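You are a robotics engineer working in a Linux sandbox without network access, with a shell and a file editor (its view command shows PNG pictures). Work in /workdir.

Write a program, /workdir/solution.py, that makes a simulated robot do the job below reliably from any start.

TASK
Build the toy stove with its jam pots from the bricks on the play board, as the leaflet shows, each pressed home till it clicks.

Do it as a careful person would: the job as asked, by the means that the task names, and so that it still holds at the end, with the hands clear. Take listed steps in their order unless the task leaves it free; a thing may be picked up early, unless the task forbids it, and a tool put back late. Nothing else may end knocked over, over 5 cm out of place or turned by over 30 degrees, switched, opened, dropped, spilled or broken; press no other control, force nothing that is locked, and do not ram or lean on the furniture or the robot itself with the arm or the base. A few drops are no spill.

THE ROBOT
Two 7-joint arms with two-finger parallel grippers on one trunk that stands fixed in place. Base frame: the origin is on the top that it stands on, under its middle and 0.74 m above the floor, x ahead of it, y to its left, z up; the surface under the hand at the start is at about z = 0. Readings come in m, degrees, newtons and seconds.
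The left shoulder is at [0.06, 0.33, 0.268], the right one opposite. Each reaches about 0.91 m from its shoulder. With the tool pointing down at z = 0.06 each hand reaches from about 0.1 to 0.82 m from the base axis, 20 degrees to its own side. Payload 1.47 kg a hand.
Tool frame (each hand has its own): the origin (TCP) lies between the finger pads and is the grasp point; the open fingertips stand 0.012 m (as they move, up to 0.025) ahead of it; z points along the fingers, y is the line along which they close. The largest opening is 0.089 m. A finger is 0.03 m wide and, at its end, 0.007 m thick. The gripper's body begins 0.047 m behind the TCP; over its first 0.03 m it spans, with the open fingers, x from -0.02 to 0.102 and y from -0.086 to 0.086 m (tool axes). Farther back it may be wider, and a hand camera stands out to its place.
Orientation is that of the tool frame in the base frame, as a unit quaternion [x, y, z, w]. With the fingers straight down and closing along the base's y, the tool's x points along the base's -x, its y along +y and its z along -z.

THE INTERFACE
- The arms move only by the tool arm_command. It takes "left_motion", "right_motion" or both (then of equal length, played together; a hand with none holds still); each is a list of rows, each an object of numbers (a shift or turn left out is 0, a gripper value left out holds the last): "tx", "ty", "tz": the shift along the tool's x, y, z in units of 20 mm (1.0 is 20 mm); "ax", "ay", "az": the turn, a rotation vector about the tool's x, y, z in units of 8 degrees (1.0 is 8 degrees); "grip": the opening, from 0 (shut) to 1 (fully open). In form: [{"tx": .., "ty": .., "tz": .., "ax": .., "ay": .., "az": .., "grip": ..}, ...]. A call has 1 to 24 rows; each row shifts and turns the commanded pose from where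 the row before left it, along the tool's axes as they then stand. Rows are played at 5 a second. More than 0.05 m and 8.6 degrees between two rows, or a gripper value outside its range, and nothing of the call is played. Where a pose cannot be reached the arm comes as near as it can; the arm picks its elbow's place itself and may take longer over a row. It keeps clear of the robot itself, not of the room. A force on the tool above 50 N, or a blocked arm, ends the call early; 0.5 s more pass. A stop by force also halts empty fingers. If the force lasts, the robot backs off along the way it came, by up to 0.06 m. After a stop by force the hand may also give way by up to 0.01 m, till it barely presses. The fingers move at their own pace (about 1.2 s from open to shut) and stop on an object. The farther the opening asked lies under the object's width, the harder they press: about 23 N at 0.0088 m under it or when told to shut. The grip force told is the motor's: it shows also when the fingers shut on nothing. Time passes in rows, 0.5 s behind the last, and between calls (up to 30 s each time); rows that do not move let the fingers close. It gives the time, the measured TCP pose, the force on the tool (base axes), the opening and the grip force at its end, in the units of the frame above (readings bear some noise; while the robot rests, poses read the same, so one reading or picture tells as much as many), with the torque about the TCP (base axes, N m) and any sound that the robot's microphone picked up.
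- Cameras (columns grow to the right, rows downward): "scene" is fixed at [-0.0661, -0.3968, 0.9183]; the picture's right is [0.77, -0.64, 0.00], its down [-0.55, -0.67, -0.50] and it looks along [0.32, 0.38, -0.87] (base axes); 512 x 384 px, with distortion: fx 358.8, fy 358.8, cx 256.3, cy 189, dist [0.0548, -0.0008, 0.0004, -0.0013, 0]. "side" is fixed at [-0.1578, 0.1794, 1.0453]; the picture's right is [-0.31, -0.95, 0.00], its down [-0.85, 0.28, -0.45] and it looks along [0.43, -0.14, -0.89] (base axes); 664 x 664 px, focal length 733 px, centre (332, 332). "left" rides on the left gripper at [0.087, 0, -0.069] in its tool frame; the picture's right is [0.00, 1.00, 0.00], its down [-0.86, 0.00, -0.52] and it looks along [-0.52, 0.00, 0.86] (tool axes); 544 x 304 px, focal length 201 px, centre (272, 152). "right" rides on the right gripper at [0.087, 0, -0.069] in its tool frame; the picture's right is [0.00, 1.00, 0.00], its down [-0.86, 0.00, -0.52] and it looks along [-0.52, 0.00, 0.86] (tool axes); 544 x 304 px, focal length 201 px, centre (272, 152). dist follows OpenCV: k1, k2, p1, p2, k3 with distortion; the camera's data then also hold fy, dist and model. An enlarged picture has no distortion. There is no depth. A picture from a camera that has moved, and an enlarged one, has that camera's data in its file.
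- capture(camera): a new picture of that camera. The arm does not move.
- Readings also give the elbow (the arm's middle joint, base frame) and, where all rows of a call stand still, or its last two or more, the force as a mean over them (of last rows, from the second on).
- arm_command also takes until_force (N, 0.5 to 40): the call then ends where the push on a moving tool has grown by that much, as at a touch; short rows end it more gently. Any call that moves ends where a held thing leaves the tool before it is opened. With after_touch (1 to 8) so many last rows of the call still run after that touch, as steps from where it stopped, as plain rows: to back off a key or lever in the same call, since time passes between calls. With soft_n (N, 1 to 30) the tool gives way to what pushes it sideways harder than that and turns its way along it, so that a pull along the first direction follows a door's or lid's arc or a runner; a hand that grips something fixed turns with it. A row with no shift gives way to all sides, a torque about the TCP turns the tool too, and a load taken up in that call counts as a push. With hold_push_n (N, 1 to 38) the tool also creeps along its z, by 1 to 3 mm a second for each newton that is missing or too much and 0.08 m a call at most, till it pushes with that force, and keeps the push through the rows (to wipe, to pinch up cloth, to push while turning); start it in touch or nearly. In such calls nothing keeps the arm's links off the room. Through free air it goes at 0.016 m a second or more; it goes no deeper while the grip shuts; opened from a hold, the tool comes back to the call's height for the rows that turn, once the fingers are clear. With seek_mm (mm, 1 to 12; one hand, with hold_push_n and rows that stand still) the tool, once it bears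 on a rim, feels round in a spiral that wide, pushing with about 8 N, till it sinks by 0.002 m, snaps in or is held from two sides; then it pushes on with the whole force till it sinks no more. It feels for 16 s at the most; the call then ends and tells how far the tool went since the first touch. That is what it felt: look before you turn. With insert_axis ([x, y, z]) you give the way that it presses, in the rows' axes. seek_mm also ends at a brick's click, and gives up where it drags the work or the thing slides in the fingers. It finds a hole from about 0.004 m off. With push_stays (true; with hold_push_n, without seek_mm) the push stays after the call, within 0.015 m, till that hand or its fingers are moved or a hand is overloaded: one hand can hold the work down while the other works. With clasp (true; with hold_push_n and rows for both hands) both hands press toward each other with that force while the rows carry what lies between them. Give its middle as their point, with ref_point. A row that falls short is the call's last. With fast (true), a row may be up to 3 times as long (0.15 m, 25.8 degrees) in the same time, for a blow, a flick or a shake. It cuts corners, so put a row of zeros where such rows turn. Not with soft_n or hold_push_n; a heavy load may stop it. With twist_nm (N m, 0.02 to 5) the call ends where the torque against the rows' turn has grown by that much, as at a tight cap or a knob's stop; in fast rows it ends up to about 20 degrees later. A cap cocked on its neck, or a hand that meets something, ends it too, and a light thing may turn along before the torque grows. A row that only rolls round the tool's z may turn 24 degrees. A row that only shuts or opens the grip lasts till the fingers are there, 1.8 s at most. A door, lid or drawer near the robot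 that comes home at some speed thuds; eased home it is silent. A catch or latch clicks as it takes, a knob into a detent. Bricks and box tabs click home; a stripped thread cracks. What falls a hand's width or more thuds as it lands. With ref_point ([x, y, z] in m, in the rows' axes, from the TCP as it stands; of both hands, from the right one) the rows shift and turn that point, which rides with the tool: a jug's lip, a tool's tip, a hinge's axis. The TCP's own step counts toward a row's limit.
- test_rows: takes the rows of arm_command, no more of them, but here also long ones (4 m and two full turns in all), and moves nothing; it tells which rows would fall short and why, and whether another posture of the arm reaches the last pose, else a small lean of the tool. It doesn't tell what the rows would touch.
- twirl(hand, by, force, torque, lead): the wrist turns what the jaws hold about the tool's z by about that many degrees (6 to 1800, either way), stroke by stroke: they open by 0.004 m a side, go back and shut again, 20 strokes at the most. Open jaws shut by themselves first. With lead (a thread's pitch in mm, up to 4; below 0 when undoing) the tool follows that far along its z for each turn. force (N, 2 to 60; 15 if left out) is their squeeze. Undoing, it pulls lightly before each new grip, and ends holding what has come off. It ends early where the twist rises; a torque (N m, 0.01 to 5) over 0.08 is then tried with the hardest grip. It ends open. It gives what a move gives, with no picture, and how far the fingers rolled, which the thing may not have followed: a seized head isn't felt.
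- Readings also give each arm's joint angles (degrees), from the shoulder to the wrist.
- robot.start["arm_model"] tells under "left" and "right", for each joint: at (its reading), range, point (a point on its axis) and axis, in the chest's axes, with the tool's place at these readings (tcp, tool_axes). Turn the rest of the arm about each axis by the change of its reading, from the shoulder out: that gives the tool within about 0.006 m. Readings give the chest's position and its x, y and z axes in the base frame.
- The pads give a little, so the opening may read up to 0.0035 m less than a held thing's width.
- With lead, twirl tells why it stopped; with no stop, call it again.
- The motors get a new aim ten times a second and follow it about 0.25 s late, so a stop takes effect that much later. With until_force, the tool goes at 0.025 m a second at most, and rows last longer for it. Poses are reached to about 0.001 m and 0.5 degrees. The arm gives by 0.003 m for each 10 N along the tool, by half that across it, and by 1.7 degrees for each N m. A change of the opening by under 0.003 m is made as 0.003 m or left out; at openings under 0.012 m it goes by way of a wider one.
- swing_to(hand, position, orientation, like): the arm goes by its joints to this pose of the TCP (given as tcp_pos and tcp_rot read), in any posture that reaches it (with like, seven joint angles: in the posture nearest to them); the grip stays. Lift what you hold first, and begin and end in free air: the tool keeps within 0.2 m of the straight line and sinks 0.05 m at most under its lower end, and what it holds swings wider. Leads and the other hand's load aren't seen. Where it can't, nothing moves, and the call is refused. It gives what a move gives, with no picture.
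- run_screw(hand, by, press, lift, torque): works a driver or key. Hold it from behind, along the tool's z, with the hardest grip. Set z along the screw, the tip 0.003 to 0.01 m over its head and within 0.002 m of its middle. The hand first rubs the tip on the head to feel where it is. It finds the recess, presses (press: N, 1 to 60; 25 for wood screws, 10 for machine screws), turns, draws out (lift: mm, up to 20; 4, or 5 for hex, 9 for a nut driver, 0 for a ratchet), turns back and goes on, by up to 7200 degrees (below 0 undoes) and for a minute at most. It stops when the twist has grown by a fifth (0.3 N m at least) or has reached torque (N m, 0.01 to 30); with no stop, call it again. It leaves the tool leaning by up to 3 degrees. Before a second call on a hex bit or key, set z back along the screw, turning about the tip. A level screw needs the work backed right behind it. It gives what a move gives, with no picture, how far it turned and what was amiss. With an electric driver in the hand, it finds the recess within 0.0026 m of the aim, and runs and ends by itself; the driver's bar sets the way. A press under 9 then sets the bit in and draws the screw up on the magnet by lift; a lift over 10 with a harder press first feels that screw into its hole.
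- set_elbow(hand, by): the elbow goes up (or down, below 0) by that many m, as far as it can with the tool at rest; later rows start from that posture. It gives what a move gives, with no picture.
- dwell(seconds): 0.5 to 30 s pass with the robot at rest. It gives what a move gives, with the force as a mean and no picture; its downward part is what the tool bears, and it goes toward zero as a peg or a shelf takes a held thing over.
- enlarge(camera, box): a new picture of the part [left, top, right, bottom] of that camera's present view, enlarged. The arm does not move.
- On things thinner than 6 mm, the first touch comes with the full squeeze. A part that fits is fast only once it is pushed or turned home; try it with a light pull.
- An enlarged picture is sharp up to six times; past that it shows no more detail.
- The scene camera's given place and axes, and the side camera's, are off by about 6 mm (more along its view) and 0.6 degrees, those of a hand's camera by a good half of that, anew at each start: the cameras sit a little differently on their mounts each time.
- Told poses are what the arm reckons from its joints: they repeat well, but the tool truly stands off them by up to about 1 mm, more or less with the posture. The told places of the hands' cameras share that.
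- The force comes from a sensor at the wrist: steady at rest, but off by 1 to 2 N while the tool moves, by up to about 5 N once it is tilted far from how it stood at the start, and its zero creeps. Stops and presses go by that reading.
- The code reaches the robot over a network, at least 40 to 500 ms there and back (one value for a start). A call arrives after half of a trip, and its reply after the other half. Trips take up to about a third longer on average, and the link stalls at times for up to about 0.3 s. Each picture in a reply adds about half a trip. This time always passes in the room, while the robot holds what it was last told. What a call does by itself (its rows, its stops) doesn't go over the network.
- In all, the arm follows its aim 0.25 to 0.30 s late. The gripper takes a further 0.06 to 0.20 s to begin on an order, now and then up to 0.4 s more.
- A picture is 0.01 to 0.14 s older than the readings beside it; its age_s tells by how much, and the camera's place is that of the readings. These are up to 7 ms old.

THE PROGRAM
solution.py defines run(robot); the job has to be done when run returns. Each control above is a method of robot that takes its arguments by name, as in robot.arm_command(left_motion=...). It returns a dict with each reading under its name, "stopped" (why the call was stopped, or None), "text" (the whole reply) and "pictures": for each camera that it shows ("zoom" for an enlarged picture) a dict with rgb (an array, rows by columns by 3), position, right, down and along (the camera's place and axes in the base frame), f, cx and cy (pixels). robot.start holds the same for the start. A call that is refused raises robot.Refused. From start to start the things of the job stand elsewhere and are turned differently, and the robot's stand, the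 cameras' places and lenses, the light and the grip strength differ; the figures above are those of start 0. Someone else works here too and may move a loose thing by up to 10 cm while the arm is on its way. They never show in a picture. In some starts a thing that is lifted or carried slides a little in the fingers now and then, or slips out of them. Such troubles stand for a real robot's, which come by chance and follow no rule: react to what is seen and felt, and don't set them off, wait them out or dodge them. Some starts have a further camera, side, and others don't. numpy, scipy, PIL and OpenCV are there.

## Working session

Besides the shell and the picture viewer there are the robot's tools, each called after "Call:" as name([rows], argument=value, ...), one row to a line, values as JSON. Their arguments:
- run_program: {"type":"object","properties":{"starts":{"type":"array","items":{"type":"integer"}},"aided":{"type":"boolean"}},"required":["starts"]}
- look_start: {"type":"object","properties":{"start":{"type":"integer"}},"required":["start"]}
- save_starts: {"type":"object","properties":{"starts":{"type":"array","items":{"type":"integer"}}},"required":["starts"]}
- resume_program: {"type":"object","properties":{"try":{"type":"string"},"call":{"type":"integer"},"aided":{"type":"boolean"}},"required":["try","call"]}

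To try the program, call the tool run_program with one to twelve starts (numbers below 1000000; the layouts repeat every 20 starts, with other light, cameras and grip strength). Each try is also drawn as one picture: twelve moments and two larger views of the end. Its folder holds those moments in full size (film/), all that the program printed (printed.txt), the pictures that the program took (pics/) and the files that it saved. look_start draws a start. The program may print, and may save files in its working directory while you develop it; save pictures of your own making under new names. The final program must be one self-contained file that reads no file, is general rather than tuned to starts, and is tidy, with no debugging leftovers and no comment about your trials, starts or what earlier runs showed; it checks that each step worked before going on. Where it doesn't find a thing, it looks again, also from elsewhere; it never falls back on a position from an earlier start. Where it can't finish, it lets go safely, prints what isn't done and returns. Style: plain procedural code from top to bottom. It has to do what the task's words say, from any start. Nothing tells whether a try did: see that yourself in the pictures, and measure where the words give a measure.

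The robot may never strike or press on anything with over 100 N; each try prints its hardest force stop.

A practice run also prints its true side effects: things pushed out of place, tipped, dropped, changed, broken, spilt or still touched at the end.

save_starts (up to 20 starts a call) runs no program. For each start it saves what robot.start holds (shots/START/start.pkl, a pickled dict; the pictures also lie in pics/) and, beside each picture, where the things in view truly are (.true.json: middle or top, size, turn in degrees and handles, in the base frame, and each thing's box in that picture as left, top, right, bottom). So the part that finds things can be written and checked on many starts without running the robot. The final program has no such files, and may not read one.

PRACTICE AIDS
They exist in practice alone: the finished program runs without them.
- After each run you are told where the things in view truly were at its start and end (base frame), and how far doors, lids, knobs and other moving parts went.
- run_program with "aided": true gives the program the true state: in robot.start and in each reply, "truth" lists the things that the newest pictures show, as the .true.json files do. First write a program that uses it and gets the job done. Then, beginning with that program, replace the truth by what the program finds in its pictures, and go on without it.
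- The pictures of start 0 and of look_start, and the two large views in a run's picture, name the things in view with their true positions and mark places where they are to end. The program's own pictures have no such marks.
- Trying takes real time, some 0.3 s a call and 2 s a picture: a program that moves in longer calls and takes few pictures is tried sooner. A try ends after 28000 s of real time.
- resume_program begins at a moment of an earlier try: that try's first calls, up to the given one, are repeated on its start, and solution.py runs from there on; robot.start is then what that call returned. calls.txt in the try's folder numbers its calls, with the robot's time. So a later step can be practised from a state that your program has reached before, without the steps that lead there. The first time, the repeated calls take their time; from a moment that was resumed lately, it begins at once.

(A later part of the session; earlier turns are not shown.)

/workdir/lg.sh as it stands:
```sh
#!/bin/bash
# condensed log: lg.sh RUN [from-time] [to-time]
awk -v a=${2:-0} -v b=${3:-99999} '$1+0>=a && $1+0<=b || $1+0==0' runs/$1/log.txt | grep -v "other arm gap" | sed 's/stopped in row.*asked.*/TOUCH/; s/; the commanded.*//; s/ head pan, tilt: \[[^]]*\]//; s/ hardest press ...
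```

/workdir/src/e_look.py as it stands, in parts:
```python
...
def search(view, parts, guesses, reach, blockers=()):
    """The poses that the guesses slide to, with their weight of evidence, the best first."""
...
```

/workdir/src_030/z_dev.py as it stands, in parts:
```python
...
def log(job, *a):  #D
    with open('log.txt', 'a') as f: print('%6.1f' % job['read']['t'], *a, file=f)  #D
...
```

```bash
cd /workdir; cat > t7.py <<'E'
import re,os,numpy as np
rows={}
for run in sorted(os.listdir('runs')):
    if not(run[:3].isdigit() and int(run[:3])>=22) or not os.path.exists(f'runs/{run}/log.txt'): continue
    step=None;cur=None
    for l in open(f'runs/{run}/log.txt'):
        m=re.search(r"STEP (\d+) \('\w+', '([^']+)'",l)
        if m: step=m[2];sn=m[1]
        m=re.search(r"> \w \d+ (\{.*\})? *\[([^\]]*)\]",l)
        if m: z=float(m[2].split()[2])
        b=re.search(r"before \[([^\]]*)\]",l)
        if b: home=z-float(b[1].split()[2]); cur=[]; peak=0; continue
        if cur is not None and m and m[1]:
            f=re.search(r"hold_push_n': (\d+)",l)
            if 'until_force' in l: cur.append('t%.1f%s'%(z-home,'!' if 'click' in l else ''))
            elif f and int(f[1])>=peak:
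                peak=int(f[1]); cur.append('%s%s:%.1f%s'%('SEEK' if 'seek_mm' in l else '',f[1],z-home,'!' if 'click' in l else ''))
        if cur is not None and ' after ' in l:
            rows.setdefault(step,[]).append([run,sn,cur,'True' in l,'']); cur=None
        if ' sits ' in l: rows[step][-1][4]+=' '+re.sub(' +',' ',l[7:].strip())
        if ' proud ' in l and step in rows and not rows[step][-1][3] and len(rows[step][-1][4])<100: rows[step][-1][4]+=' p'+l.split('[')[1].split(']')[0].split()[2]+' q'+l.split()[-1]
for s,r in rows.items():
    print('==',s,len(r))
    ok=[x for x in r if x[3] and not any('SEEK' in c for c in x[2])]
    for f in ('t','13:','18:','22:','26:'):
        a=[float(c[len(f):].rstrip('!')) for x in ok for k,c in enumerate(x[2]) if c.startswith(f) and not any('!' in d for d in x[2][:k+1])]
        n=sum(c.startswith(f) and '!' in c for x in ok for c in x[2])
        print('  ',f,'clicks',n,'unclicked',len(a),np.round(np.percentile(a,(0,10,50,90,100)),1) if a else '')
    for x in r:
        if x not in ok and s!='3x3 plate': print('     ',x[0],x[1],*x[2],x[4])
    if s=='3x3 plate': print('     others',len(r)-len(ok), sum(any('SEEK' in c for c in x[2]) for x in r))
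E
python3 t7.py
```

```text
== 2x3 brick 159
   t clicks 0 unclicked 143 [2.6 3.  3.3 3.7 4.2]
   13: clicks 27 unclicked 116 [-0.2  0.3  1.6  2.7  3.2]
   18: clicks 98 unclicked 19 [-0.2  0.1  0.2  0.5  0.7]
   22: clicks 16 unclicked 3 [0.  0.  0.2 0.4 0.5]
   26: clicks 3 unclicked 0 
      022_start23 3 t4.1 13:4.1 18:4.1 22:4.1 26:3.9 
      022_start24 3 t4.2 13:3.9 18:3.8 22:2.4 26:0.0 
      023_start23 1 t4.3 13:4.1 SEEK13:0.1! 
      023_start23 2 t4.4 13:4.1 SEEK13:0.0! 
      023_start23 3 t4.1 13:4.0 SEEK13:0.2! 
      023_start23 4 t4.4 13:4.0 SEEK13:2.2 18:-0.2! 
      023_start23 5 t4.3 13:4.2 SEEK13:4.4  sits [6.4 5.1 4.4] [ 0.2 0.7 -0.1]
      023_start23 6 t4.3 13:4.1 SEEK13:0.4! 
      024_start24 6 t4.1 13:3.6 SEEK13:-0.9! 
      029_start25 4 t3.3 13:0.2!  sits [ 0.2 -0.2 0.1] [ 0.2 -0.1 -179.7] p0.3 q0.83 p0. q0.83
      029_start39 3 t3.7 13:3.7 SEEK13:0.4 18:0.3 22:0.1 26:-0.5! 
      029_start39 5 t3.7 13:3.1 SEEK13:0.4! 
      030_start30 2 t4.0 13:4.0 SEEK13:0.0! 18:-0.3 
      033_start35 1 t4.2 13:3.9 SEEK13:-0.1! 18:-1.2 
      033_start42 1 t4.0 13:3.8 SEEK13:-0.2 18:-0.3 22:-0.5! 
      033_start43 6 t3.4 13:3.1 18:3.0 SEEK18:-1.4! 
== 3x3 plate 53
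   t clicks 0 unclicked 28 [2.8 3.  3.2 3.5 3.6]
   13: clicks 0 unclicked 28 [1.6 2.3 2.6 2.9 3. ]
   18: clicks 0 unclicked 28 [1.5 2.  2.4 2.8 2.9]
   22: clicks 1 unclicked 27 [-0.5  0.2  2.1  2.5  2.7]
   26: clicks 26 unclicked 1 [-0.3 -0.3 -0.3 -0.3 -0.3]
     others 25 10
== 1x6 brick 24
   t clicks 0 unclicked 24 [3.4 3.4 3.6 3.8 4.4]
   13: clicks 1 unclicked 23 [0.6 0.8 1.4 3.  3.2]
   18: clicks 17 unclicked 6 [0.4 0.4 0.5 0.6 0.7]
   22: clicks 6 unclicked 0 
   26: clicks 0 unclicked 0 
== round brick 71
   t clicks 0 unclicked 71 [2.4 2.6 2.9 3.2 3.8]
   13: clicks 64 unclicked 7 [-0.4 -0.3  0.2  1.1  1.2]
   18: clicks 7 unclicked 0 
   22: clicks 0 unclicked 0 
   26: clicks 0 unclicked 0 
== round plate 46
   t clicks 0 unclicked 38 [2.1 2.6 2.9 3.2 3.3]
   13: clicks 22 unclicked 16 [0.1 0.1 0.6 1.7 1.9]
   18: clicks 5 unclicked 11 [-0.2 -0.2  0.3  1.2  1.4]
   22: clicks 6 unclicked 5 [-1.  -0.7  0.   0.1  0.1]
   26: clicks 5 unclicked 0 
      023_start23 15 t3.8 13:1.4 18:0.9 22:0.4 26:0.2  sits [ 0.3 -0.5 0.5] [ -0.7 -0.5 180. ] p0.3 q0.67 p-0.5 q0.70
      030_start27 15 t2.9 13:1.7 18:1.3 22:1.1 26:0.8  sits [0.4 0.6 1.6] [-0.7 -0. 0.2] p0.7 q0.71 p-0.5 q0.72
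      030_start37 15 t3.0 13:2.6 SEEK13:2.7! 18:1.1! 22:-1.7 26:-2.2! 
      031_start26 15 t6.3 13:5.8 SEEK13:3.1! 18:2.5 22:2.2 26:1.8  sits [-0.2 -0.1 2.4] [-2.8 -1.3 -1.1] p2.3 q0.74 p-0.5 q0.74
      031_start28 15 t3.2 13:2.1 SEEK13:0.6! 18:-0.4 22:-2.4! 
      031_start35 15 t2.7 13:2.1 SEEK13:1.9! 18:0.4! 22:0.1 26:-3.0! 
      031_start40 15 t2.8 13:2.2 SEEK13:1.6! 18:0.8 22:-1.3! 
      033_start33 15 t3.1 13:2.2 SEEK13:2.3! 18:1.9 22:1.7 26:1.5  sits [-0.4 0.1 1.9] [ -0.3 -0.6 -89.9] p1.3 q0.73 p-0.6 q0.71
== 1x2 brick 23
   t clicks 0 unclicked 21 [2.4 2.7 2.8 3.8 4.9]
   13: clicks 20 unclicked 1 [0.4 0.4 0.4 0.4 0.4]
   18: clicks 1 unclicked 0 
   22: clicks 0 unclicked 0 
   26: clicks 0 unclicked 0 
      023_start23 14 t4.7 13:4.6 SEEK13:0.2! 
      029_start25 14 t4.2 13:0.1!  sits [0.9 0.2 0.5] [ 0. -0.1 -180. ] p0.4 q0.81 p0.5 q0.82
== small round brick 25
   t clicks 1 unclicked 9 [1.4 1.6 3.  3.2 3.8]
   13: clicks 4 unclicked 5 [-1.4 -1.4 -0.9  1.4  2.8]
   18: clicks 4 unclicked 1 [2.5 2.5 2.5 2.5 2.5]
   22: clicks 1 unclicked 0 
   26: clicks 0 unclicked 0 
      022_start22 16 t3.7 13:2.2 18:1.0 22:-2.1  p0.3 q0.36 p-0. q0.25 p-0.4 q0.11 p1. q0.14
      022_start22 16 t3.8 13:-0.1 18:-1.5!  p0.1 q0.79 p-0.2 q0.74
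      023_start23 16 t3.4 13:3.3 18:3.1 22:1.8 26:-0.9  sits [ 1.2 -1.2 2.7] [18.2 -0.4 44.7]
      029_start25 16 t3.3 13:2.9 18:2.8 22:2.7 26:2.4  sits [0.8 0.3 2.9] [ 0.5 1.3 59.6] p-2.1 q0.43 p2.3 q0.30 p-3.1 q0.19 p-3.4 q0.37
      029_start25 16 t4.4 13:4.2 SEEK13:-0.2! 
      029_start39 16 t3.7 13:3.6 SEEK13:-0.8! 
      030_start34 16 t3.5 13:2.9 SEEK13:-1.1! 18:-1.5 
      031_start26 16 t3.1 13:2.7 SEEK13:-1.7! 18:-3.6 
      031_start33 16 t3.4 13:2.4 SEEK13:-1.5! 18:-3.3 
      031_start35 16 t3.0 13:2.1 SEEK13:-1.7! 18:-2.3 
      031_start36 16 t3.8 13:3.4 SEEK13:-0.2! 18:-0.4 
      033_start33 16 t3.3 13:2.4 SEEK13:-1.6! 18:-2.8 
      033_start41 16 t2.6 13:2.7 SEEK13:-1.6! 18:-1.8 
      033_start43 16 t2.9 13:1.9 18:1.5 22:-0.4 26:-3.5  sits [-1. 0.6 1.1] [ 2.7 2.7 -179.9] p0.4 q0.28 p2.6 q0.30 p-2.7 q0.29 p1.6 q0.15 p1.5 q0.15 p-3.8 q0.33
      033_start44 16 t3.3 13:3.0 SEEK13:-1.0! 18:-1.2 
```

```bash
cd /workdir; for r in 030_start37 031_start35; do awk '/STEP 15/{f=1} /STEP 16/{f=0} f' runs/$r/log.txt | grep -A14 " before " | grep "click\|SEEK\|seek\|after\|pop" | sed 's/.insert_axis.: \[[^]]*\]//; s/head pan.*\]//' | cut -c1-330; done; grep -h "seek_mm" runs/03*/log.txt | sed 's/.*w [0-9.]* [0-9]* \[[^]]*\]//; s/head pan, tilt: \[[^]]*\]//; s/[0-9.]\+/N/g' | sort | uniq -c
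```

```text
 790.5     > r 5 {'hold_push_n': 13, , 'seek_mm': 3} [258.7  25.4 122.9] yaw -151.0 lean 1.4 F [0.0, 0.2, 0.1] w 31.7 28 [ 45  -4  15 140   3  43  29] the right tool went since the first touch: [-0.0003, -0.0025, 0.0002] heard: pop, click, pop stopped in row 5 (right hand): it sank and bears again, or is held from two sides; the
 792.1     > r 5 {'hold_push_n': 18, , 'soft_n': 1.5} [260.4  26.1 121.3] yaw -151.0 lean 2.0 F [-0.5, -1.1, 14.6] w 31.7 28 [ 45  -4  15 140   3  41  29] heard: click
 795.5     > r 5 {'hold_push_n': 26, , 'soft_n': 1.5} [260.4  26.7 118. ] yaw -151.0 lean 1.9 F [-1.3, -1.5, 26.9] w 31.7 27 [ 45  -3  15 141   2  40  30] heard: click
 800.0   after True [-1.  -2.1 -2.1] [-1.2 -0.6  0. ]
1333.6     > r 5 {'hold_push_n': 13, , 'seek_mm': 3} [261.5 127.3 123.7] yaw -117.4 lean 0.9 F [-1.5, 0.5, 0.3] w 31.6 21 [ 36  15  32 120 -11  48  12] the right tool went since the first touch: [0.0004, -0.0037, -0.0001] heard: pop, click, pop stopped in row 5 (right hand): it sank and bears again, or is held from two sides; th
1335.4     > r 5 {'hold_push_n': 18, , 'soft_n': 1.5} [262.6 129.6 122.2] yaw -117.3 lean 1.2 F [-1.5, -0.1, 14.6] w 31.6 21 [ 36  15  32 119 -11  47  12] heard: click
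1339.1     > r 5 {'hold_push_n': 26, , 'soft_n': 1.5} [262.5 129.3 118.8] yaw -117.3 lean 1.6 F [-1.3, -0.1, 23.8] w 31.3 22 [ 36  15  32 120 -12  46  12] heard: click
1343.8   after True [-1.   1.3 -3. ] [-0.5  0.2 -0.4]
      2  the left tool went since the first touch: [-N, N, -N]
      1  the left tool went since the first touch: [-N, N, -N]  heard: click stopped in row N (left hand): it sank and bears again, or is held from two sides; the commanded pose is now the measured one
      4  the left tool went since the first touch: [-N, N, -N] heard: click stopped in row N (left hand): it sank and bears again, or is held from two sides; the commanded pose is now the measured one
      1  the left tool went since the first touch: [N, -N, N] heard: pop, click stopped in row N (left hand): it sank and bears again, or is held from two sides; the commanded pose is now the measured one
      6  the left tool went since the first touch: [N, N, -N] heard: click stopped in row N (left hand): it sank and bears again, or is held from two sides; the commanded pose is now the measured one
      2  the right tool went since the first touch: [-N, -N, -N]
      1  the right tool went since the first touch: [-N, -N, N] heard: pop, click, pop stopped in row N (right hand): it sank and bears again, or is held from two sides; the commanded pose is now the measured one
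      3  the right tool went since the first touch: [-N, N, N]
      1  the right tool went since the first touch: [N, -N, -N] heard: pop, click
      1  the right tool went since the first touch: [N, -N, -N] heard: pop, click stopped in row N (right hand): it sank and bears again, or is held from two sides; the commanded pose is now the measured one
      1  the right tool went since the first touch: [N, -N, -N] heard: pop, click, pop stopped in row N (right hand): it sank and bears again, or is held from two sides; the commanded pose is now the measured one
      1  the right tool went since the first touch: [N, N, -N]
      1  the right tool went since the first touch: [N, N, -N] heard: pop, click stopped in row N (right hand): it sank and bears again, or is held from two sides; the commanded pose is now the measured one
```

```bash
cd /workdir; W=200 ./lg.sh 033_start51 | head -100
```

```text
 1.6 > r 4 [441.3 17.1 275.4] yaw -22.8 lean 0.1 F [0.1, 0.1, 0.0] w 88.7 0
 1.6 elbow [ 0.127 -0.27 0.552] off 0.001 room 0.145
 3.6 > r 7 [ 412.8 -101.9 266.9] yaw -70.2 lean 0.2 F [-0.3, -0.1, -0.1] w 88.7 0
 3.6 elbow [ 0.058 -0.333 0.566] off 0.001 room 0.082
 5.3 > r 5 [ 398.7 -162.1 262.2] yaw -96.2 lean 0.1 F [-0.2, 0.1, 0.0] w 88.7 0
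 5.3 elbow [ 0.022 -0.354 0.562] off 0.005 room 0.061
 6.9 > r 5 [ 402.5 -216.4 259.2] yaw -123.5 lean 0.2 F [-0.2, 0.1, 0.3] w 88.7 0
 6.9 elbow [ 0.004 -0.356 0.559] off 0.007 room 0.059
 8.5 > r 5 [ 398.8 -277.7 253.7] yaw -151.8 lean 0.2 F [-0.1, 0.0, -0.1] w 88.7 0
 8.5 elbow [-0.017 -0.354 0.555] off 0.012 room 0.061
 10.1 > r 5 [ 354.3 -341.8 250.3] yaw 177.3 lean 0.4 F [0.0, -0.2, 0.0] w 88.7 0
 10.1 elbow [-0.072 -0.347 0.534] off 0.023 room 0.068
 11.9 > l 5 [356.9 467.5 328. ] yaw -31.4 lean 0.2 F [0.0, -0.2, 0.3] w 88.7 0
 11.9 elbow [-0.016 0.26 0.547] off 0.032 room 0.155
 13.8 > l 6 [348.5 402.5 317.1] yaw -65.0 lean 0.1 F [-0.3, 0.2, -0.1] w 88.7 0
 13.8 elbow [-0.054 0.263 0.535] off 0.037 room 0.152
 15.6 > l 6 [359.1 340.8 305.9] yaw -100.6 lean 0.1 F [-0.4, -0.1, -0.2] w 88.7 0
 15.6 elbow [-0.064 0.287 0.535] off 0.039 room 0.128
 17.4 > l 6 [409.3 260.7 295.4] yaw -136.5 lean 0.1 F [0.1, 0.0, 0.0] w 88.7 0
 17.4 elbow [-0.015 0.312 0.556] off 0.032 room 0.103
 19.2 > l 6 [404.8 175.8 283.1] yaw -172.3 lean 0.3 F [0.1, 0.2, -0.1] w 88.7 0
 19.2 elbow [0.005 0.32 0.56 ] off 0.032 room 0.095
 21.1 > l 6 [370.3 108.4 273.2] yaw 152.8 lean 0.1 F [0.2, -0.1, 0.4] w 88.7 0
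 21.1 elbow [0.005 0.327 0.561] off 0.035 room 0.088
 22.7 > l 5 [333.5 57.1 261.4] yaw 120.9 lean 0.1 F [0.5, 0.0, 0.2] w 88.7 0
 22.7 elbow [0.011 0.331 0.562] off 0.034 room 0.084
 24.3 > l 5 [296. 22. 249.9] yaw 89.8 lean 0.3 F [0.4, 0.3, 0.1] w 88.7 0
 24.3 elbow [0.014 0.335 0.562] off 0.034 room 0.080
 24.3 picture 1 left zoom 1.0
 24.3 picture 2 left zoom 2.5
 24.3 plate [547.7 79.6 19.7] [ -0.5 0.4 -91.4] q 0.17 outline 0.488
 24.3 plate [532.6 81.8 17.1] [-0.2 -1.1 -0.4] q 0.14 outline 0.370
 24.3 plate [557.4 97.8 22.1] [ -0.7 0.5 -91.4] q 0.15 outline 0.373
 24.3 picture 3 left zoom 3.0
 24.3 plate [231.6 207.6 6.6] [ 0.2 0.1 -88.4] q 0.88 outline 0.000
 30.8 > l 4 [287. 83.3 223.1] yaw 69.6 lean 0.3 F [0.5, 0.1, 0.2] w 88.7 0
 30.8 elbow [-0.02 0.367 0.552] off 0.034 room 0.150
 32.2 > l 4 [280.4 144.1 197.1] yaw 50.2 lean 0.3 F [0.2, -0.1, 0.0] w 88.7 0
 32.2 elbow [-0.047 0.398 0.537] off 0.017 room 0.119
 33.4 > l 3 [270.7 206. 170. ] yaw 34.6 lean 0.3 F [0.7, 0.1, 0.2] w 88.7 0
 33.4 elbow [-0.079 0.429 0.512] off 0.014 room 0.088
 33.4 picture 4 left zoom 2.2
 33.4 plate [227.7 206.5 6. ] [ 0.1 0.1 -88.3] q 0.84 outline 0.001
 35.9 > l 4 [270.4 203.7 152.7] yaw 57.6 lean 0.1 F [0.6, -0.3, 0.7] w 88.7 0
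 35.9 elbow [-0.081 0.409 0.518] off 0.005 room 0.108
 37.3 > l 4 [269.5 202.8 137. ] yaw 81.6 lean 0.2 F [0.2, -0.2, 0.1] w 88.7 0
 37.3 elbow [-0.084 0.386 0.522] off 0.027 room 0.131
 38.7 > l 4 [268.3 201.1 119.7] yaw 104.5 lean 0.1 F [0.5, 0.2, 0.0] w 88.7 0
 38.7 elbow [-0.082 0.37 0.527] off 0.041 room 0.147
 39.9 lifted [-0.082 0.37 0.526] off 0.041 [ 20. -40. 13. 169. 11. 50. -52.]
 39.9 picture 5 left zoom 2.0
 39.9 plate [231.2 208.3 5.7] [ 0.1 0.2 -88.4] q 0.87 outline 0.000
 42.4 > l 5 [262.5 191.8 120.1] yaw 130.8 lean 0.2 F [0.5, -0.3, -0.2] w 88.7 0
 42.4 elbow [-0.092 0.357 0.523] off 0.064 room 0.160
 43.5 lifted [-0.074 0.386 0.528] off 0.030 [ 26. -39. 9. 169. 8. 50. -21.]
 45.1 > l 5 [256.5 183.6 119.9] yaw 157.9 lean 0.3 F [0.2, -0.5, -0.2] w 88.7 0
 45.1 elbow [-0.085 0.374 0.524] off 0.052 room 0.143
 46.0 lifted [-0.085 0.374 0.524] off 0.052 [ 22. -40. 16. 169. 14. 51. 4.]
 47.6 > l 5 [249.7 174.4 120. ] yaw -175.6 lean 0.4 F [0.3, -0.1, 0.0] w 88.7 0
 47.6 elbow [-0.095 0.361 0.52 ] off 0.075 room 0.156
 48.7 lifted [-0.078 0.383 0.526] off 0.046 [ 26. -40. 15. 169. 12. 51. 34.]
 48.7 picture 6 left zoom 2.0
 48.7 plate [230.5 212.7 5.9] [ -0. 0.2 -88.4] q 0.85 outline 0.000
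 51.1 > l 4 [251.2 170.8 136.9] yaw -152.0 lean 0.2 F [0.0, -0.1, 0.2] w 88.7 0
 51.1 elbow [-0.092 0.374 0.52 ] off 0.064 room 0.143
 52.2 lifted [-0.069 0.405 0.525] off 0.025 [ 33. -40. 8. 167. 6. 54. 63.]
 53.6 > l 4 [252.6 167.9 154. ] yaw -129.0 lean 0.0 F [0.0, 0.1, 0.0] w 88.7 0
 53.6 elbow [-0.083 0.396 0.521] off 0.042 room 0.121
 54.6 lifted [-0.083 0.396 0.521] off 0.042 [ 29. -42. 12. 164. 9. 57. 83.]
 56.0 > l 4 [254.8 165.3 170.1] yaw -105.4 lean 0.1 F [0.3, -0.1, 0.1] w 88.7 0
 56.0 elbow [-0.098 0.381 0.515] off 0.064 room 0.136
 57.1 lifted [-0.073 0.415 0.521] off 0.021 [ 35. -42. 6. 162. 4. 60. 111.]
 57.1 picture 7 left zoom 2.1
 57.1 plate [226.4 212.9 6.1] [ -0.1 0. -88.4] q 0.79 outline 0.001
 57.1 calibration left [1.9 2.2 1.2] [ 0. 0.2 -0.1] worst 0.39
 59.7 > l 5 [263.9 177.3 182.9] yaw -132.7 lean 0.2 F [-0.2, 0.1, -0.1] w 88.7 0
 59.7 elbow [-0.063 0.435 0.518] off 0.010 room 0.082
 61.3 > l 5 [272.3 188.6 197.4] yaw -160.3 lean 0.2 F [0.1, -0.4, 0.0] w 88.7 0
 61.3 elbow [-0.052 0.457 0.513] off 0.043 room 0.060
 62.3 lifted [-0.052 0.456 0.513] off 0.043 [ 45. -44. -10. 158. -8. 66. 61.]
 63.9 > l 5 [282.8 201.5 210. ] yaw 172.4 lean 0.2 F [0.1, -0.2, 0.0] w 88.7 0
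 63.9 elbow [-0.042 0.474 0.508] off 0.074 room 0.043
 65.0 lifted [-0.06 0.449 0.513] off 0.043 [ 42. -44. -10. 156. -8. 68. 30.]
 66.6 > l 5 [291.8 213.9 223.1] yaw 144.9 lean 0.2 F [0.2, 0.1, -0.1] w 88.7 0
 66.6 elbow [-0.05 0.468 0.508] off 0.075 room 0.049
 67.7 lifted [-0.068 0.439 0.514] off 0.040 [ 38. -44. -9. 154. -7. 70. -2.]
 69.3 > l 5 [300.3 225.1 236.9] yaw 117.9 lean 0.1 F [-0.2, -0.1, 0.3] w 88.7 0
 69.3 elbow [-0.056 0.458 0.51 ] off 0.071 room 0.059
 70.4 lifted [-0.073 0.429 0.516] off 0.037 [ 34. -44. -8. 151. -6. 72. -33.]
 72.0 > l 5 [310.2 238.3 249.6] yaw 89.9 lean 0.3 F [0.2, 0.1, 0.3] w 88.7 0
 72.0 elbow [-0.06 0.448 0.513] off 0.070 room 0.069
 73.2 lifted [-0.082 0.404 0.519] off 0.020 [ 26. -43. -5. 149. -3. 74. -66.]
 73.2 picture 8 left zoom 1.0
 73.2 picture 9 left zoom 3.6
 73.2 identify [400. 253. 14.] | 2x3 brick m0.84 q0.86 h0.00 o0.04 t0 | 1x2 brick m0.56 q0.73 h0.00 o0.05 t0 | round plate m0.39 q0.64 h0.00 o0.03 t3
 73.2 found orange 2x3 brick [399.1 252.7 6. ] [ 0. 0. 74.9] raw z 5.6 m 0.84 [ 2.13 2.31 0.22 -1.44]
 73.2 picture 10 left zoom 4.3
 73.2 identify [237. 355. 14.] | 2x3 brick m0.88 q0.91 h0.00 o0.05 t0 | round plate m0.48 q0.68 h0.00 o0.06 t3 | 3x3 plate m0.13 q0.55 h0.31 o0.11 t0
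 73.2 found white 2x3 brick [238.8 350.6 6. ] [ 0. 0. 78.6] raw z 5.8 m 0.88 [-0.03 -0.02 -0.03 -0.46]
 73.2 picture 11 left zoom 5.0
```

```bash
cd /workdir; W=260 ./lg.sh 033_start51 120 | grep -v "elbow\|lifted\|identify\|found\|picture" | head -70; tail -3 runs/033_start51/log.txt; grep "other arm gap" runs/033_start51/log.txt | head -20; sed -i "s/ and s!='3x3 plate'//" t7.py; python3 t7.py | awk '/== 3x3/{f=1} /== 1x6/{f=0} f' | cut -c1-150
```

```text
 120.4 > r 3 [290.1 177.1 250.4] yaw -90.2 lean 0.3 F [-0.3, 0.1, 0.3] w 88.7 0
 120.4 plate [230.3 210.7 6.2] [ -0.8 -0.4 -88.6] q 0.69 outline 0.000
 120.4 test_rows: right hand would fall short: row 3 (row 3: the arm would meet the other arm; short by 0.031 m and 30.0 degrees; another posture of the arm reaches the last pose)
 124.3 > r 2 [272.4 181.7 206.7] yaw -82.3 lean 0.0 F [-0.4, -0.3, -0.6] w 88.7 0
 125.3 > r 2 [255.7 187.1 163.3] yaw -75.3 lean 0.2 F [0.2, -0.3, 0.2] w 88.7 0
 126.3 > r 2 [237.1 192.6 120. ] yaw -67.3 lean 0.1 F [-0.1, -0.1, 0.3] w 88.7 0
 127.3 plate [229.2 211.7 6.9] [ 0. 0.1 -88.6] q 0.82 outline 0.000
 129.9 > r 5 [230.1 195.2 120.4] yaw -94.0 lean 0.2 F [-0.2, -0.1, 0.0] w 88.7 0
 131.6 > r 5 [221.1 197.5 119.9] yaw -120.8 lean 0.1 F [0.1, -0.2, 0.1] w 88.7 0
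 133.2 > r 5 [213.5 199.6 119.7] yaw -147.7 lean 0.2 F [0.2, -0.2, 0.2] w 88.7 0
 133.2 plate [230.8 208.4 6.8] [ 0.1 -0.1 -88.6] q 0.76 outline 0.005
 133.2 test_rows: right hand would fall short: row 2.. (row 2: the arm would meet the other arm; short by 0.005 m and 6.0 degrees; no clear posture reaches the last pose from here; it does with the tool turned by [-12.
 133.2 test_rows: right hand would fall short: row 2.. (row 2: the arm would meet the other arm; short by 0.021 m and 18.0 degrees; another posture of the arm reaches the last pose)
 133.2 plate [230.9 208.4 7. ] [ 0.2 0.1 -88.6] q 0.71 outline 0.003
 133.2 test_rows: right hand would fall short: row 3 (row 3: the arm would meet the other arm; short by 0.019 m and 25.0 degrees; no clear posture reaches the last pose from here; it does with the tool turned by [-12.0
 138.0 > r 2 [213.9 197.9 120. ] yaw -147.6 lean 0.2 F [-0.3, 0.0, 0.6] w 88.7 0
 138.0 plate [230.9 208.1 7. ] [ 0.1 0. -88.6] q 0.76 outline 0.004
 140.6 > r 5 [222.4 195.1 119.9] yaw -120.8 lean 0.2 F [0.0, -0.2, 0.1] w 88.7 0
 142.2 > r 5 [229.8 193.3 120.2] yaw -94.1 lean 0.3 F [-0.1, -0.2, 0.1] w 88.7 0
 143.9 > r 5 [238.9 189.4 120. ] yaw -67.6 lean 0.0 F [0.1, 0.1, 0.5] w 88.7 0
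 144.9 plate [229.4 211.7 6.7] [ -0. 0.1 -88.6] q 0.82 outline 0.000
 144.9 test_rows: right hand would fall short: row 2.. (row 2: the arm would meet the other arm; short by 0.015 m and 20.0 degrees; another posture of the arm reaches the last pose)
 147.5 > r 3 [256. 145.6 162.9] yaw -74.5 lean 0.3 F [0.1, -0.3, 0.2] w 88.7 0
 148.7 > r 3 [272.7 102.1 206.5] yaw -81.9 lean 0.1 F [0.0, -0.1, 0.2] w 88.7 0
 149.9 > r 3 [289.6 58.1 250.7] yaw -90.4 lean 0.2 F [0.3, 0.1, -0.1] w 88.7 0
 149.9 plate [569.9 50.2 -6.6] [ -0.4 0.3 -94.6] q 0.19 outline 0.450
 149.9 plate [593.3 83.9 -11.5] [ 0.6 -0.2 -91.8] q 0.13 outline 0.370
 149.9 plate [586.1 48.9 -6.3] [ 0.3 -0.6 -94.5] q 0.19 outline 0.429
 155.3 > r 5 [290.2 98.6 250.5] yaw -59.9 lean 0.3 F [0.0, 0.0, 0.1] w 88.7 0
 156.9 > r 5 [290.1 139. 250.3] yaw -29.8 lean 0.1 F [0.2, -0.2, 0.0] w 88.7 0
 158.6 > r 5 [289.6 178.7 250.2] yaw 0.1 lean 0.2 F [0.1, -0.3, 0.3] w 88.7 0
 158.6 plate [226.7 211.3 6.7] [ 0.2 0.2 -88.5] q 0.67 outline 0.002
 158.6 test_rows: right hand would fall short: row 2 (row 2: the arm would meet the other arm; short by 0.003 m and 0.0 degrees; no clear posture reaches the last pose from here; it does with the tool turned by [-1.0..
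 158.6 test_rows: right hand would fall short: row 2.. (row 2: the arm would meet the other arm; short by 0.012 m and 6.0 degrees; another posture of the arm reaches the last pose)
 163.2 > r 5 [274. 182.5 224. ] yaw -29.7 lean 0.1 F [-0.2, 0.1, 0.5] w 88.7 0
 164.8 > r 5 [257.6 187.3 198.2] yaw -58.6 lean 0.1 F [-0.2, -0.1, 0.2] w 88.7 0
 166.4 > r 5 [240.9 191.5 172.3] yaw -88.2 lean 0.3 F [0.0, -0.4, 0.0] w 88.7 0
 168.1 > r 5 [226.9 196.4 145.5] yaw -118.0 lean 0.1 F [-0.1, 0.1, 0.3] w 88.7 0
 169.7 > r 5 [209.9 199.8 119.7] yaw -146.9 lean 0.2 F [0.0, 0.0, 0.3] w 88.7 0
 169.7 plate [231. 208.5 6.8] [ 0.1 0. -88.6] q 0.76 outline 0.008
 169.7 test_rows: right hand would fall short: row 2.. (row 2: the arm would meet the other arm; short by 0.01 m and 13.0 degrees; no clear posture reaches the last pose from here; it does with the tool turned by [-12.
 169.7 plate [231. 208.5 6.9] [ -0. 0.1 -88.6] q 0.72 outline 0.006
 169.7 test_rows: right hand would fall short: row 2.. (row 2: the arm would meet the other arm; short by 0.006 m and 8.0 degrees; no clear posture reaches the last pose from here; it does with the tool turned by [-12.
 174.6 > r 2 [213.5 198.7 120.8] yaw -147.8 lean 0.1 F [-0.1, -0.1, 0.6] w 88.7 0
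 174.6 plate [230.7 207.9 6.6] [ 0.1 -0. -88.6] q 0.76 outline 0.004
 177.2 > r 5 [223. 195.5 120.6] yaw -120.7 lean 0.1 F [0.2, 0.0, 0.2] w 88.7 0
 178.9 > r 5 [229.3 192.6 119.3] yaw -94.6 lean 0.3 F [-0.1, -0.2, 0.3] w 88.7 0
 180.5 > r 5 [239.1 190.4 120.3] yaw -67.6 lean 0.4 F [0.1, -0.2, 0.0] w 88.7 0
 180.5 plate [229.3 211.8 7. ] [ 0. 0.1 -88.7] q 0.81 outline 0.000
 180.5 test_rows: right hand would fall short: row 2.. (row 2: the arm would meet the other arm; short by 0.015 m and 20.0 degrees; another posture of the arm reaches the last pose)
 180.5     picture 37 right zoom 1.8
 180.5   plate [229.3 211.8   7. ] [  0.    0.1 -88.7] q 0.81 outline 0.000
 180.5   test_rows: right hand would fall short: row 2.. (row 2: the arm would meet the other arm; short by 0.015 m and 20.0 degrees; another posture of the arm reaches the last pose)
 169.7   other arm gap -77
== 3x3 plate 53
   t clicks 0 unclicked 28 [2.8 3.  3.2 3.5 3.6]
   13: clicks 0 unclicked 28 [1.6 2.3 2.6 2.9 3. ]
   18: clicks 0 unclicked 28 [1.5 2.  2.4 2.8 2.9]
   22: clicks 1 unclicked 27 [-0.5  0.2  2.1  2.5  2.7]
   26: clicks 26 unclicked 1 [-0.3 -0.3 -0.3 -0.3 -0.3]
      022_start22 8 t3.5 13:2.7 18:2.6 22:2.2 26:1.0  p2.7 q0.79 p-0. q0.77
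      023_start23 7 t3.9 13:4.0 SEEK13:2.4 18:2.3 22:2.2 26:-0.4! 
      023_start23 8 t3.9 13:3.8 SEEK13:1.9 18:1.8 22:0.1 26:-0.9! 
      024_start24 7 t3.2 13:2.3 18:2.1 22:-0.5 26:-3.7  sits [0.1 0.1 1.9] [ 4. 0.3 -89.9] p1.5 q0.80 p-0.3 q0.85
      024_start24 8 t3.4 13:1.0 18:0.7 22:-1.4 26:-4.5  sits [-0.6 -0. 2.2] [ 0.2 -1.4 -179.6] p2.6 q0.66 p-0.1 q0.71
      029_start39 7 t2.9 13:2.3 18:2.2 22:1.8 26:-0.4  sits [-0.2 0.2 0.2] [-0.1 0. -0. ] p-0.3 q0.79 p-0.5 q0.79
      029_start39 8 t3.5 13:3.0 SEEK13:1.7 18:1.5 22:0.9 26:-0.3! 
      030_start34 8 t5.7 13:4.8 SEEK13:2.0 18:1.6 22:1.5 26:-1.3! 
      030_start37 7 t3.0 13:2.7 18:2.4 22:1.6 26:-0.2  sits [0.1 0.1 1.3] [ 1.9 -0.4 -180. ] p0.6 q0.66 p-0.3 q0.67
      030_start37 8 t3.2 13:2.5 18:2.3 22:1.6 26:-0.7  sits [0.2 0.1 0.6] [ 0.3 1.1 -90. ] p0.4 q0.75 p-0.1 q0.72
      031_start28 8 t3.3 13:2.4 18:2.3 22:0.0 26:-0.5  sits [0.4 0.2 0.4] [ -0.1 0.8 -90. ] p0.5 q0.82 p0.1 q0.85
      031_start33 7 t3.6 13:3.1 18:2.8 22:2.5 26:2.4 SEEK26:2.1  sits [0.1 0.1 2.1] [ 1.1 0.4 -89.9] p2. q0.76 p-0.3 q0.79
      031_start35 7 t3.8 13:3.2 18:3.2 22:2.7 26:-3.9  sits [-1.3 0.2 4. ] [ 0.8 -0.2 -90. ]
      031_start35 7 t4.7 13:4.2 SEEK13:4.1  sits [-1.6 0.3 4.3] [ 0.4 -0.6 -89.9]
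      031_start35 7 t4.9 13:4.4 SEEK13:4.4  sits [-1.4 0.1 4.5] [ 0.3 -0.2 -89.8]
      031_start35 7 t4.5 13:4.0 SEEK13:4.1  sits [-3.4 0.3 4.1] [ 0.5 -1.2 -89.9]
      031_start36 8 t6.3 13:5.0 SEEK13:1.6 18:1.5 22:1.4 26:-0.6  sits [-0. -0. 0.2] [ -0. 0.8 180. ] p-0.1 q0.73 p-0. q0.73 p-0.2 q0.75 p-0.2 q0.74
      031_start40 8 t4.1 13:2.5 18:2.4 22:2.1 26:-1.3  sits [ 0.4 0.1 -0.1] [ 0.7 -0. -89.9] p0.2 q0.85 p0.1 q0.85
      033_start33 7 t3.1 13:2.7 18:2.6 22:2.3 26:1.5  sits [-0.1 0.2 2.7] [ 0.4 -0.2 -90. ] p2.3 q0.78 p-0.4 q0.81
      033_start33 8 t3.9 13:3.8 SEEK13:1.5 18:1.3 22:-0.3 26:-1.6! 
      033_start35 7 t3.6 13:3.1 18:2.7 22:2.0 26:-3.6  sits [0.3 0.1 0.3] [ 0.2 -0.1 -90. ] p0.6 q0.68 p-0.1 q0.76
      033_start35 8 t3.7 13:3.2 18:2.9 22:2.4 26:-2.8  sits [ 0.1 0.1 -0.1] [-0.2 -0.2 90. ] p0.2 q0.79 p-0.1 q0.78
      033_start41 8 t3.0 13:1.3 18:0.5 22:0.2 26:-0.3  sits [0.6 0.1 1.5] [ -0.1 4.5 180. ] p1.9 q0.80 p-0. q0.81
      033_start43 7 t2.9 13:2.5 18:2.4 22:2.1 26:1.2  sits [-0. 0.1 2.2] [ 0.1 0.4 -89.9] p2. q0.77 p-0.3 q0.75
      033_start44 7 t2.9 13:2.4 18:2.1 22:0.3 26:-0.7  sits [-0.2 0.1 0.5] [-0.2 1.7 -0.1] p0.6 q0.77 p0.1 q0.79
     others 25 10
```

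```bash
cd /workdir; python3 rep.py 033_start35 033_start44 033_start33 033_start41 | cut -c1-260
```

```text
== 033_start35
 651.7 MISSING [('grey', '3x3 plate')] 15
651.7  1 black 2x3 brick: [l R 5.4] [l d 2.4] hold(-0,0,0|0,0,0 q0.48) e0.4 SEEK click@13 p-0.2(q.51)
772.1  2 white 2x3 brick: [l d 2.5] e0.3 click@13 p-0.1(q.80)
815.1  3 white 2x3 brick: [l d 2.1] e0.6 click@18 p0.2(q.71)
855.2  4 orange 2x3 brick: [l d 2.0] e0.6 click@18 p-0.1(q.71)
895.7  5 white 2x3 brick: [l d 2.5] e0.9 click@18 p-0.(q.79)
936.7  6 white 2x3 brick: [r d 6.2] e0.7 click@22 p0.1(q.81)
993.6  7 grey 3x3 plate: [r d 4.8] e0.4 miss-3.7 hold(-0,1,4|1,-0,-0 q0.72) sits [0.3 0.1 0.3] [ 0.2 -0.1 -90. ] p0.6(q.68) TIPS click@27 p-0.1(q.76)
1056.9  8 grey 3x3 plate: [r d 5.9] doubt [r d 4.9] e0.2 miss-2.9 hold(-0,-1,3|-1,-0,0 q0.71) sits [ 0.1 0.1 -0.1] [-0.2 -0.2 90. ] p0.2(q.79) TIPS click@22 p-0.1(q.78)
1464.5  9 white 1x6 brick: [l d 3.7] e0.2 click@18 p-0.1(q.77)
1508.0 10 purple round bri: [l R 5.5] [l d 2.8] hold(-0,-0,-0|0,-0,0 q0.46) e0.4 click@13 p-0.3(q.61)
1571.2 11 blue round bri: [l d 2.4] hold(0,-0,0|-0,0,-0 q0.43) e0.4 click@13 p-0.3(q.57)
1611.9 12 red round pla: [r d 5.0] e0.5 click@13 p-0.4(q.66)
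1660.0 13 blue round bri: [l d 2.1] e0.2 click@13 p-0.2(q.62)
1704.6 14 yellow 1x2 brick: [l d 4.3] e0.4 click@18 p0.3(q.69)
1751.3 15 black round pla: [r d 3.2] e0.4 click@22 p-0.4(q.71)
1797.9 16 red small rou: [l R 4.9] [l d 2.8] e0.3 click@13 p0.1(q.69)
== 033_start44
 600.8 MISSING [('grey', '3x3 plate')] 15
600.8  1 black 2x3 brick: [l R 5.0] touch@643.8 doubt [l d 2.0] e0.4 click@18 p0.3(q.58)
690.4  2 white 2x3 brick: [l d 2.4] e0.4 click@18 p0.1(q.87)
727.8  3 white 2x3 brick: [l d 4.6] e0.3 click@18 p0.3(q.79)
759.0  4 orange 2x3 brick: [l d 2.0] e0.4 click@18 p0.3(q.69)
790.8  5 white 2x3 brick: [l d 6.5] e0.4 click@26 p-0.1(q.78)
834.8  6 white 2x3 brick: [l R 5.3] touch@856.4 doubt [l d 2.3] e0.1 click@18 p-0.1(q.76)
901.4  7 grey 3x3 plate: [l d 5.5] e0.2 miss-0.5 sits [-0.2 0.1 0.5] [-0.2 1.7 -0.1] p0.6(q.77) TIPS click@16 p0.1(q.79)
956.7  8 grey 3x3 plate: [r d 4.5] e0.1 click@26 p-0.1(q.81)
1054.8  9 white 1x6 brick: [r d 2.1] e0.2 click@18 p-0.(q.85)
1088.2 10 purple round bri: [r d 5.7] e1.1 click@13 p-0.3(q.72)
1127.4 11 blue round bri: [l d 2.6] e0.4 click@13 p-0.4(q.69)
1173.7 12 red round pla: [r d 5.2] e0.5 click@13 p-0.2(q.72)
1211.7 13 blue round bri: [l d 3.5] hold(-0,-2,-1|-0,0,-0 q0.79) e0.4 click@13 p-0.4(q.66)
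1256.1 14 yellow 1x2 brick: [l d 3.9] e0.5 click@13 p0.4(q.79)
1293.8 15 black round pla: [r d 4.4] e0.2 click@13 p-0.6(q.71)
1336.0 16 red small rou: [l d 3.1] e0.4 SEEK click@13 p-0.(q.88)
== 033_start33
 310.2 MISSING [] 16
310.2  1 black 2x3 brick: [l R 5.2] [l d 3.2] e0.5 click@18 p0.(q.71)
376.4  2 white 2x3 brick: [l d 4.9] e0.3 click@18 p0.2(q.85)
417.5  3 white 2x3 brick: [l d 2.7] e0.4 click@13 p0.4(q.83)
468.1  4 orange 2x3 brick: [l d 3.2] e0.8 click@18 p0.(q.85)
505.8  5 white 2x3 brick: [l d 4.2] e0.5 click@13 p-0.1(q.82)
549.0  6 white 2x3 brick: [l R 6.8] hold(-1,-2,-0|-5,-2,1 q0.92) [l d 2.9] e0.1 click@13 p-0.(q.81)
628.6  7 grey 3x3 plate: [r d 5.9] e0.4 miss1.5 sits [-0.1 0.2 2.7] [ 0.4 -0.2 -90. ] p2.3(q.78) TIPS click@27 p-0.4(q.81)
708.1  8 grey 3x3 plate: [l d 5.4] doubt [l d 5.2] e0.8 SEEK click@26 p-0.2(q.81)
845.5  9 white 1x6 brick: [r d 3.8] e0.3 click@22 p-0.(q.86)
898.4 10 purple round bri: [l d 5.9] e0.4 click@13 p-0.3(q.72)
945.0 11 blue round bri: [l d 3.7] e0.5 click@13 p-0.4(q.72)
991.3 12 red round pla: [r d 5.8] e0.3 click@13 p-0.1(q.72)
1034.0 13 blue round bri: [l d 3.1] e0.9 click@13 p-0.4(q.68)
1080.8 14 yellow 1x2 brick: [l d 4.0] e0.8 click@13 p0.4(q.88)
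1123.2 15 black round pla: [r R 7.0] [l d 3.8] e0.3 SEEK pop+click@13 miss1.6 sits [-0.4 0.1 1.9] [ -0.3 -0.6 -89.9] p1.3(q.73) TIPS click@16 p-0.6(q.71)
1230.7 16 red small rou: [l d 5.7] e0.7 SEEK click@13 p-0.1(q.84)
== 033_start41
 174.1 MISSING [] 16
174.1  1 black 2x3 brick: [l d 2.2] e0.8 click@18 p-0.1(q.68)
219.0  2 white 2x3 brick: [l d 2.4] doubt [l d 2.4] e0.3 click@18 p-0.(q.87)
294.5  3 white 2x3 brick: [l d 2.1] e0.6 click@18 p0.3(q.80)
335.2  4 orange 2x3 brick: [l d 2.0] hold(0,-0,-5|0,0,1 q0.80) e0.1 click@18 p0.(q.74)
373.3  5 white 2x3 brick: [l d 2.7] e0.3 click@18 p0.1(q.84)
415.0  6 white 2x3 brick: [l d 4.6] e0.6 click@13 p0.2(q.74)
451.2  7 grey 3x3 plate: [r d 4.7] e0.3 click@26 p-0.2(q.77)
501.7  8 grey 3x3 plate: [r d 7.3] e0.4 miss-0.3 hold(-0,-0,2|-0,5,0 q0.72) sits [0.6 0.1 1.5] [ -0.1 4.5 180. ] p1.9(q.80) TIPS click@22 p-0.(q.81)
562.0  9 white 1x6 brick: [r d 3.4] e0.4 click@18 p-0.(q.86)
595.5 10 purple round bri: [r d 2.9] e0.3 click@13 p-0.2(q.75)
633.6 11 blue round bri: [l d 2.7] e0.4 click@13 p0.2(q.73)
675.6 12 red round pla: [r d 8.6] e0.3 click@13 p-0.3(q.80)
719.1 13 blue round bri: [l d 2.4] e0.6 click@13 p-0.2(q.71)
763.7 14 yellow 1x2 brick: [l d 4.0] e0.7 click@13 p0.1(q.80)
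803.3 15 black round pla: [r d 6.1] e0.3 click@13 p-0.4(q.71)
845.0 16 red small rou: [l d 3.2] e0.6 SEEK click@13 p-0.1(q.82)
```

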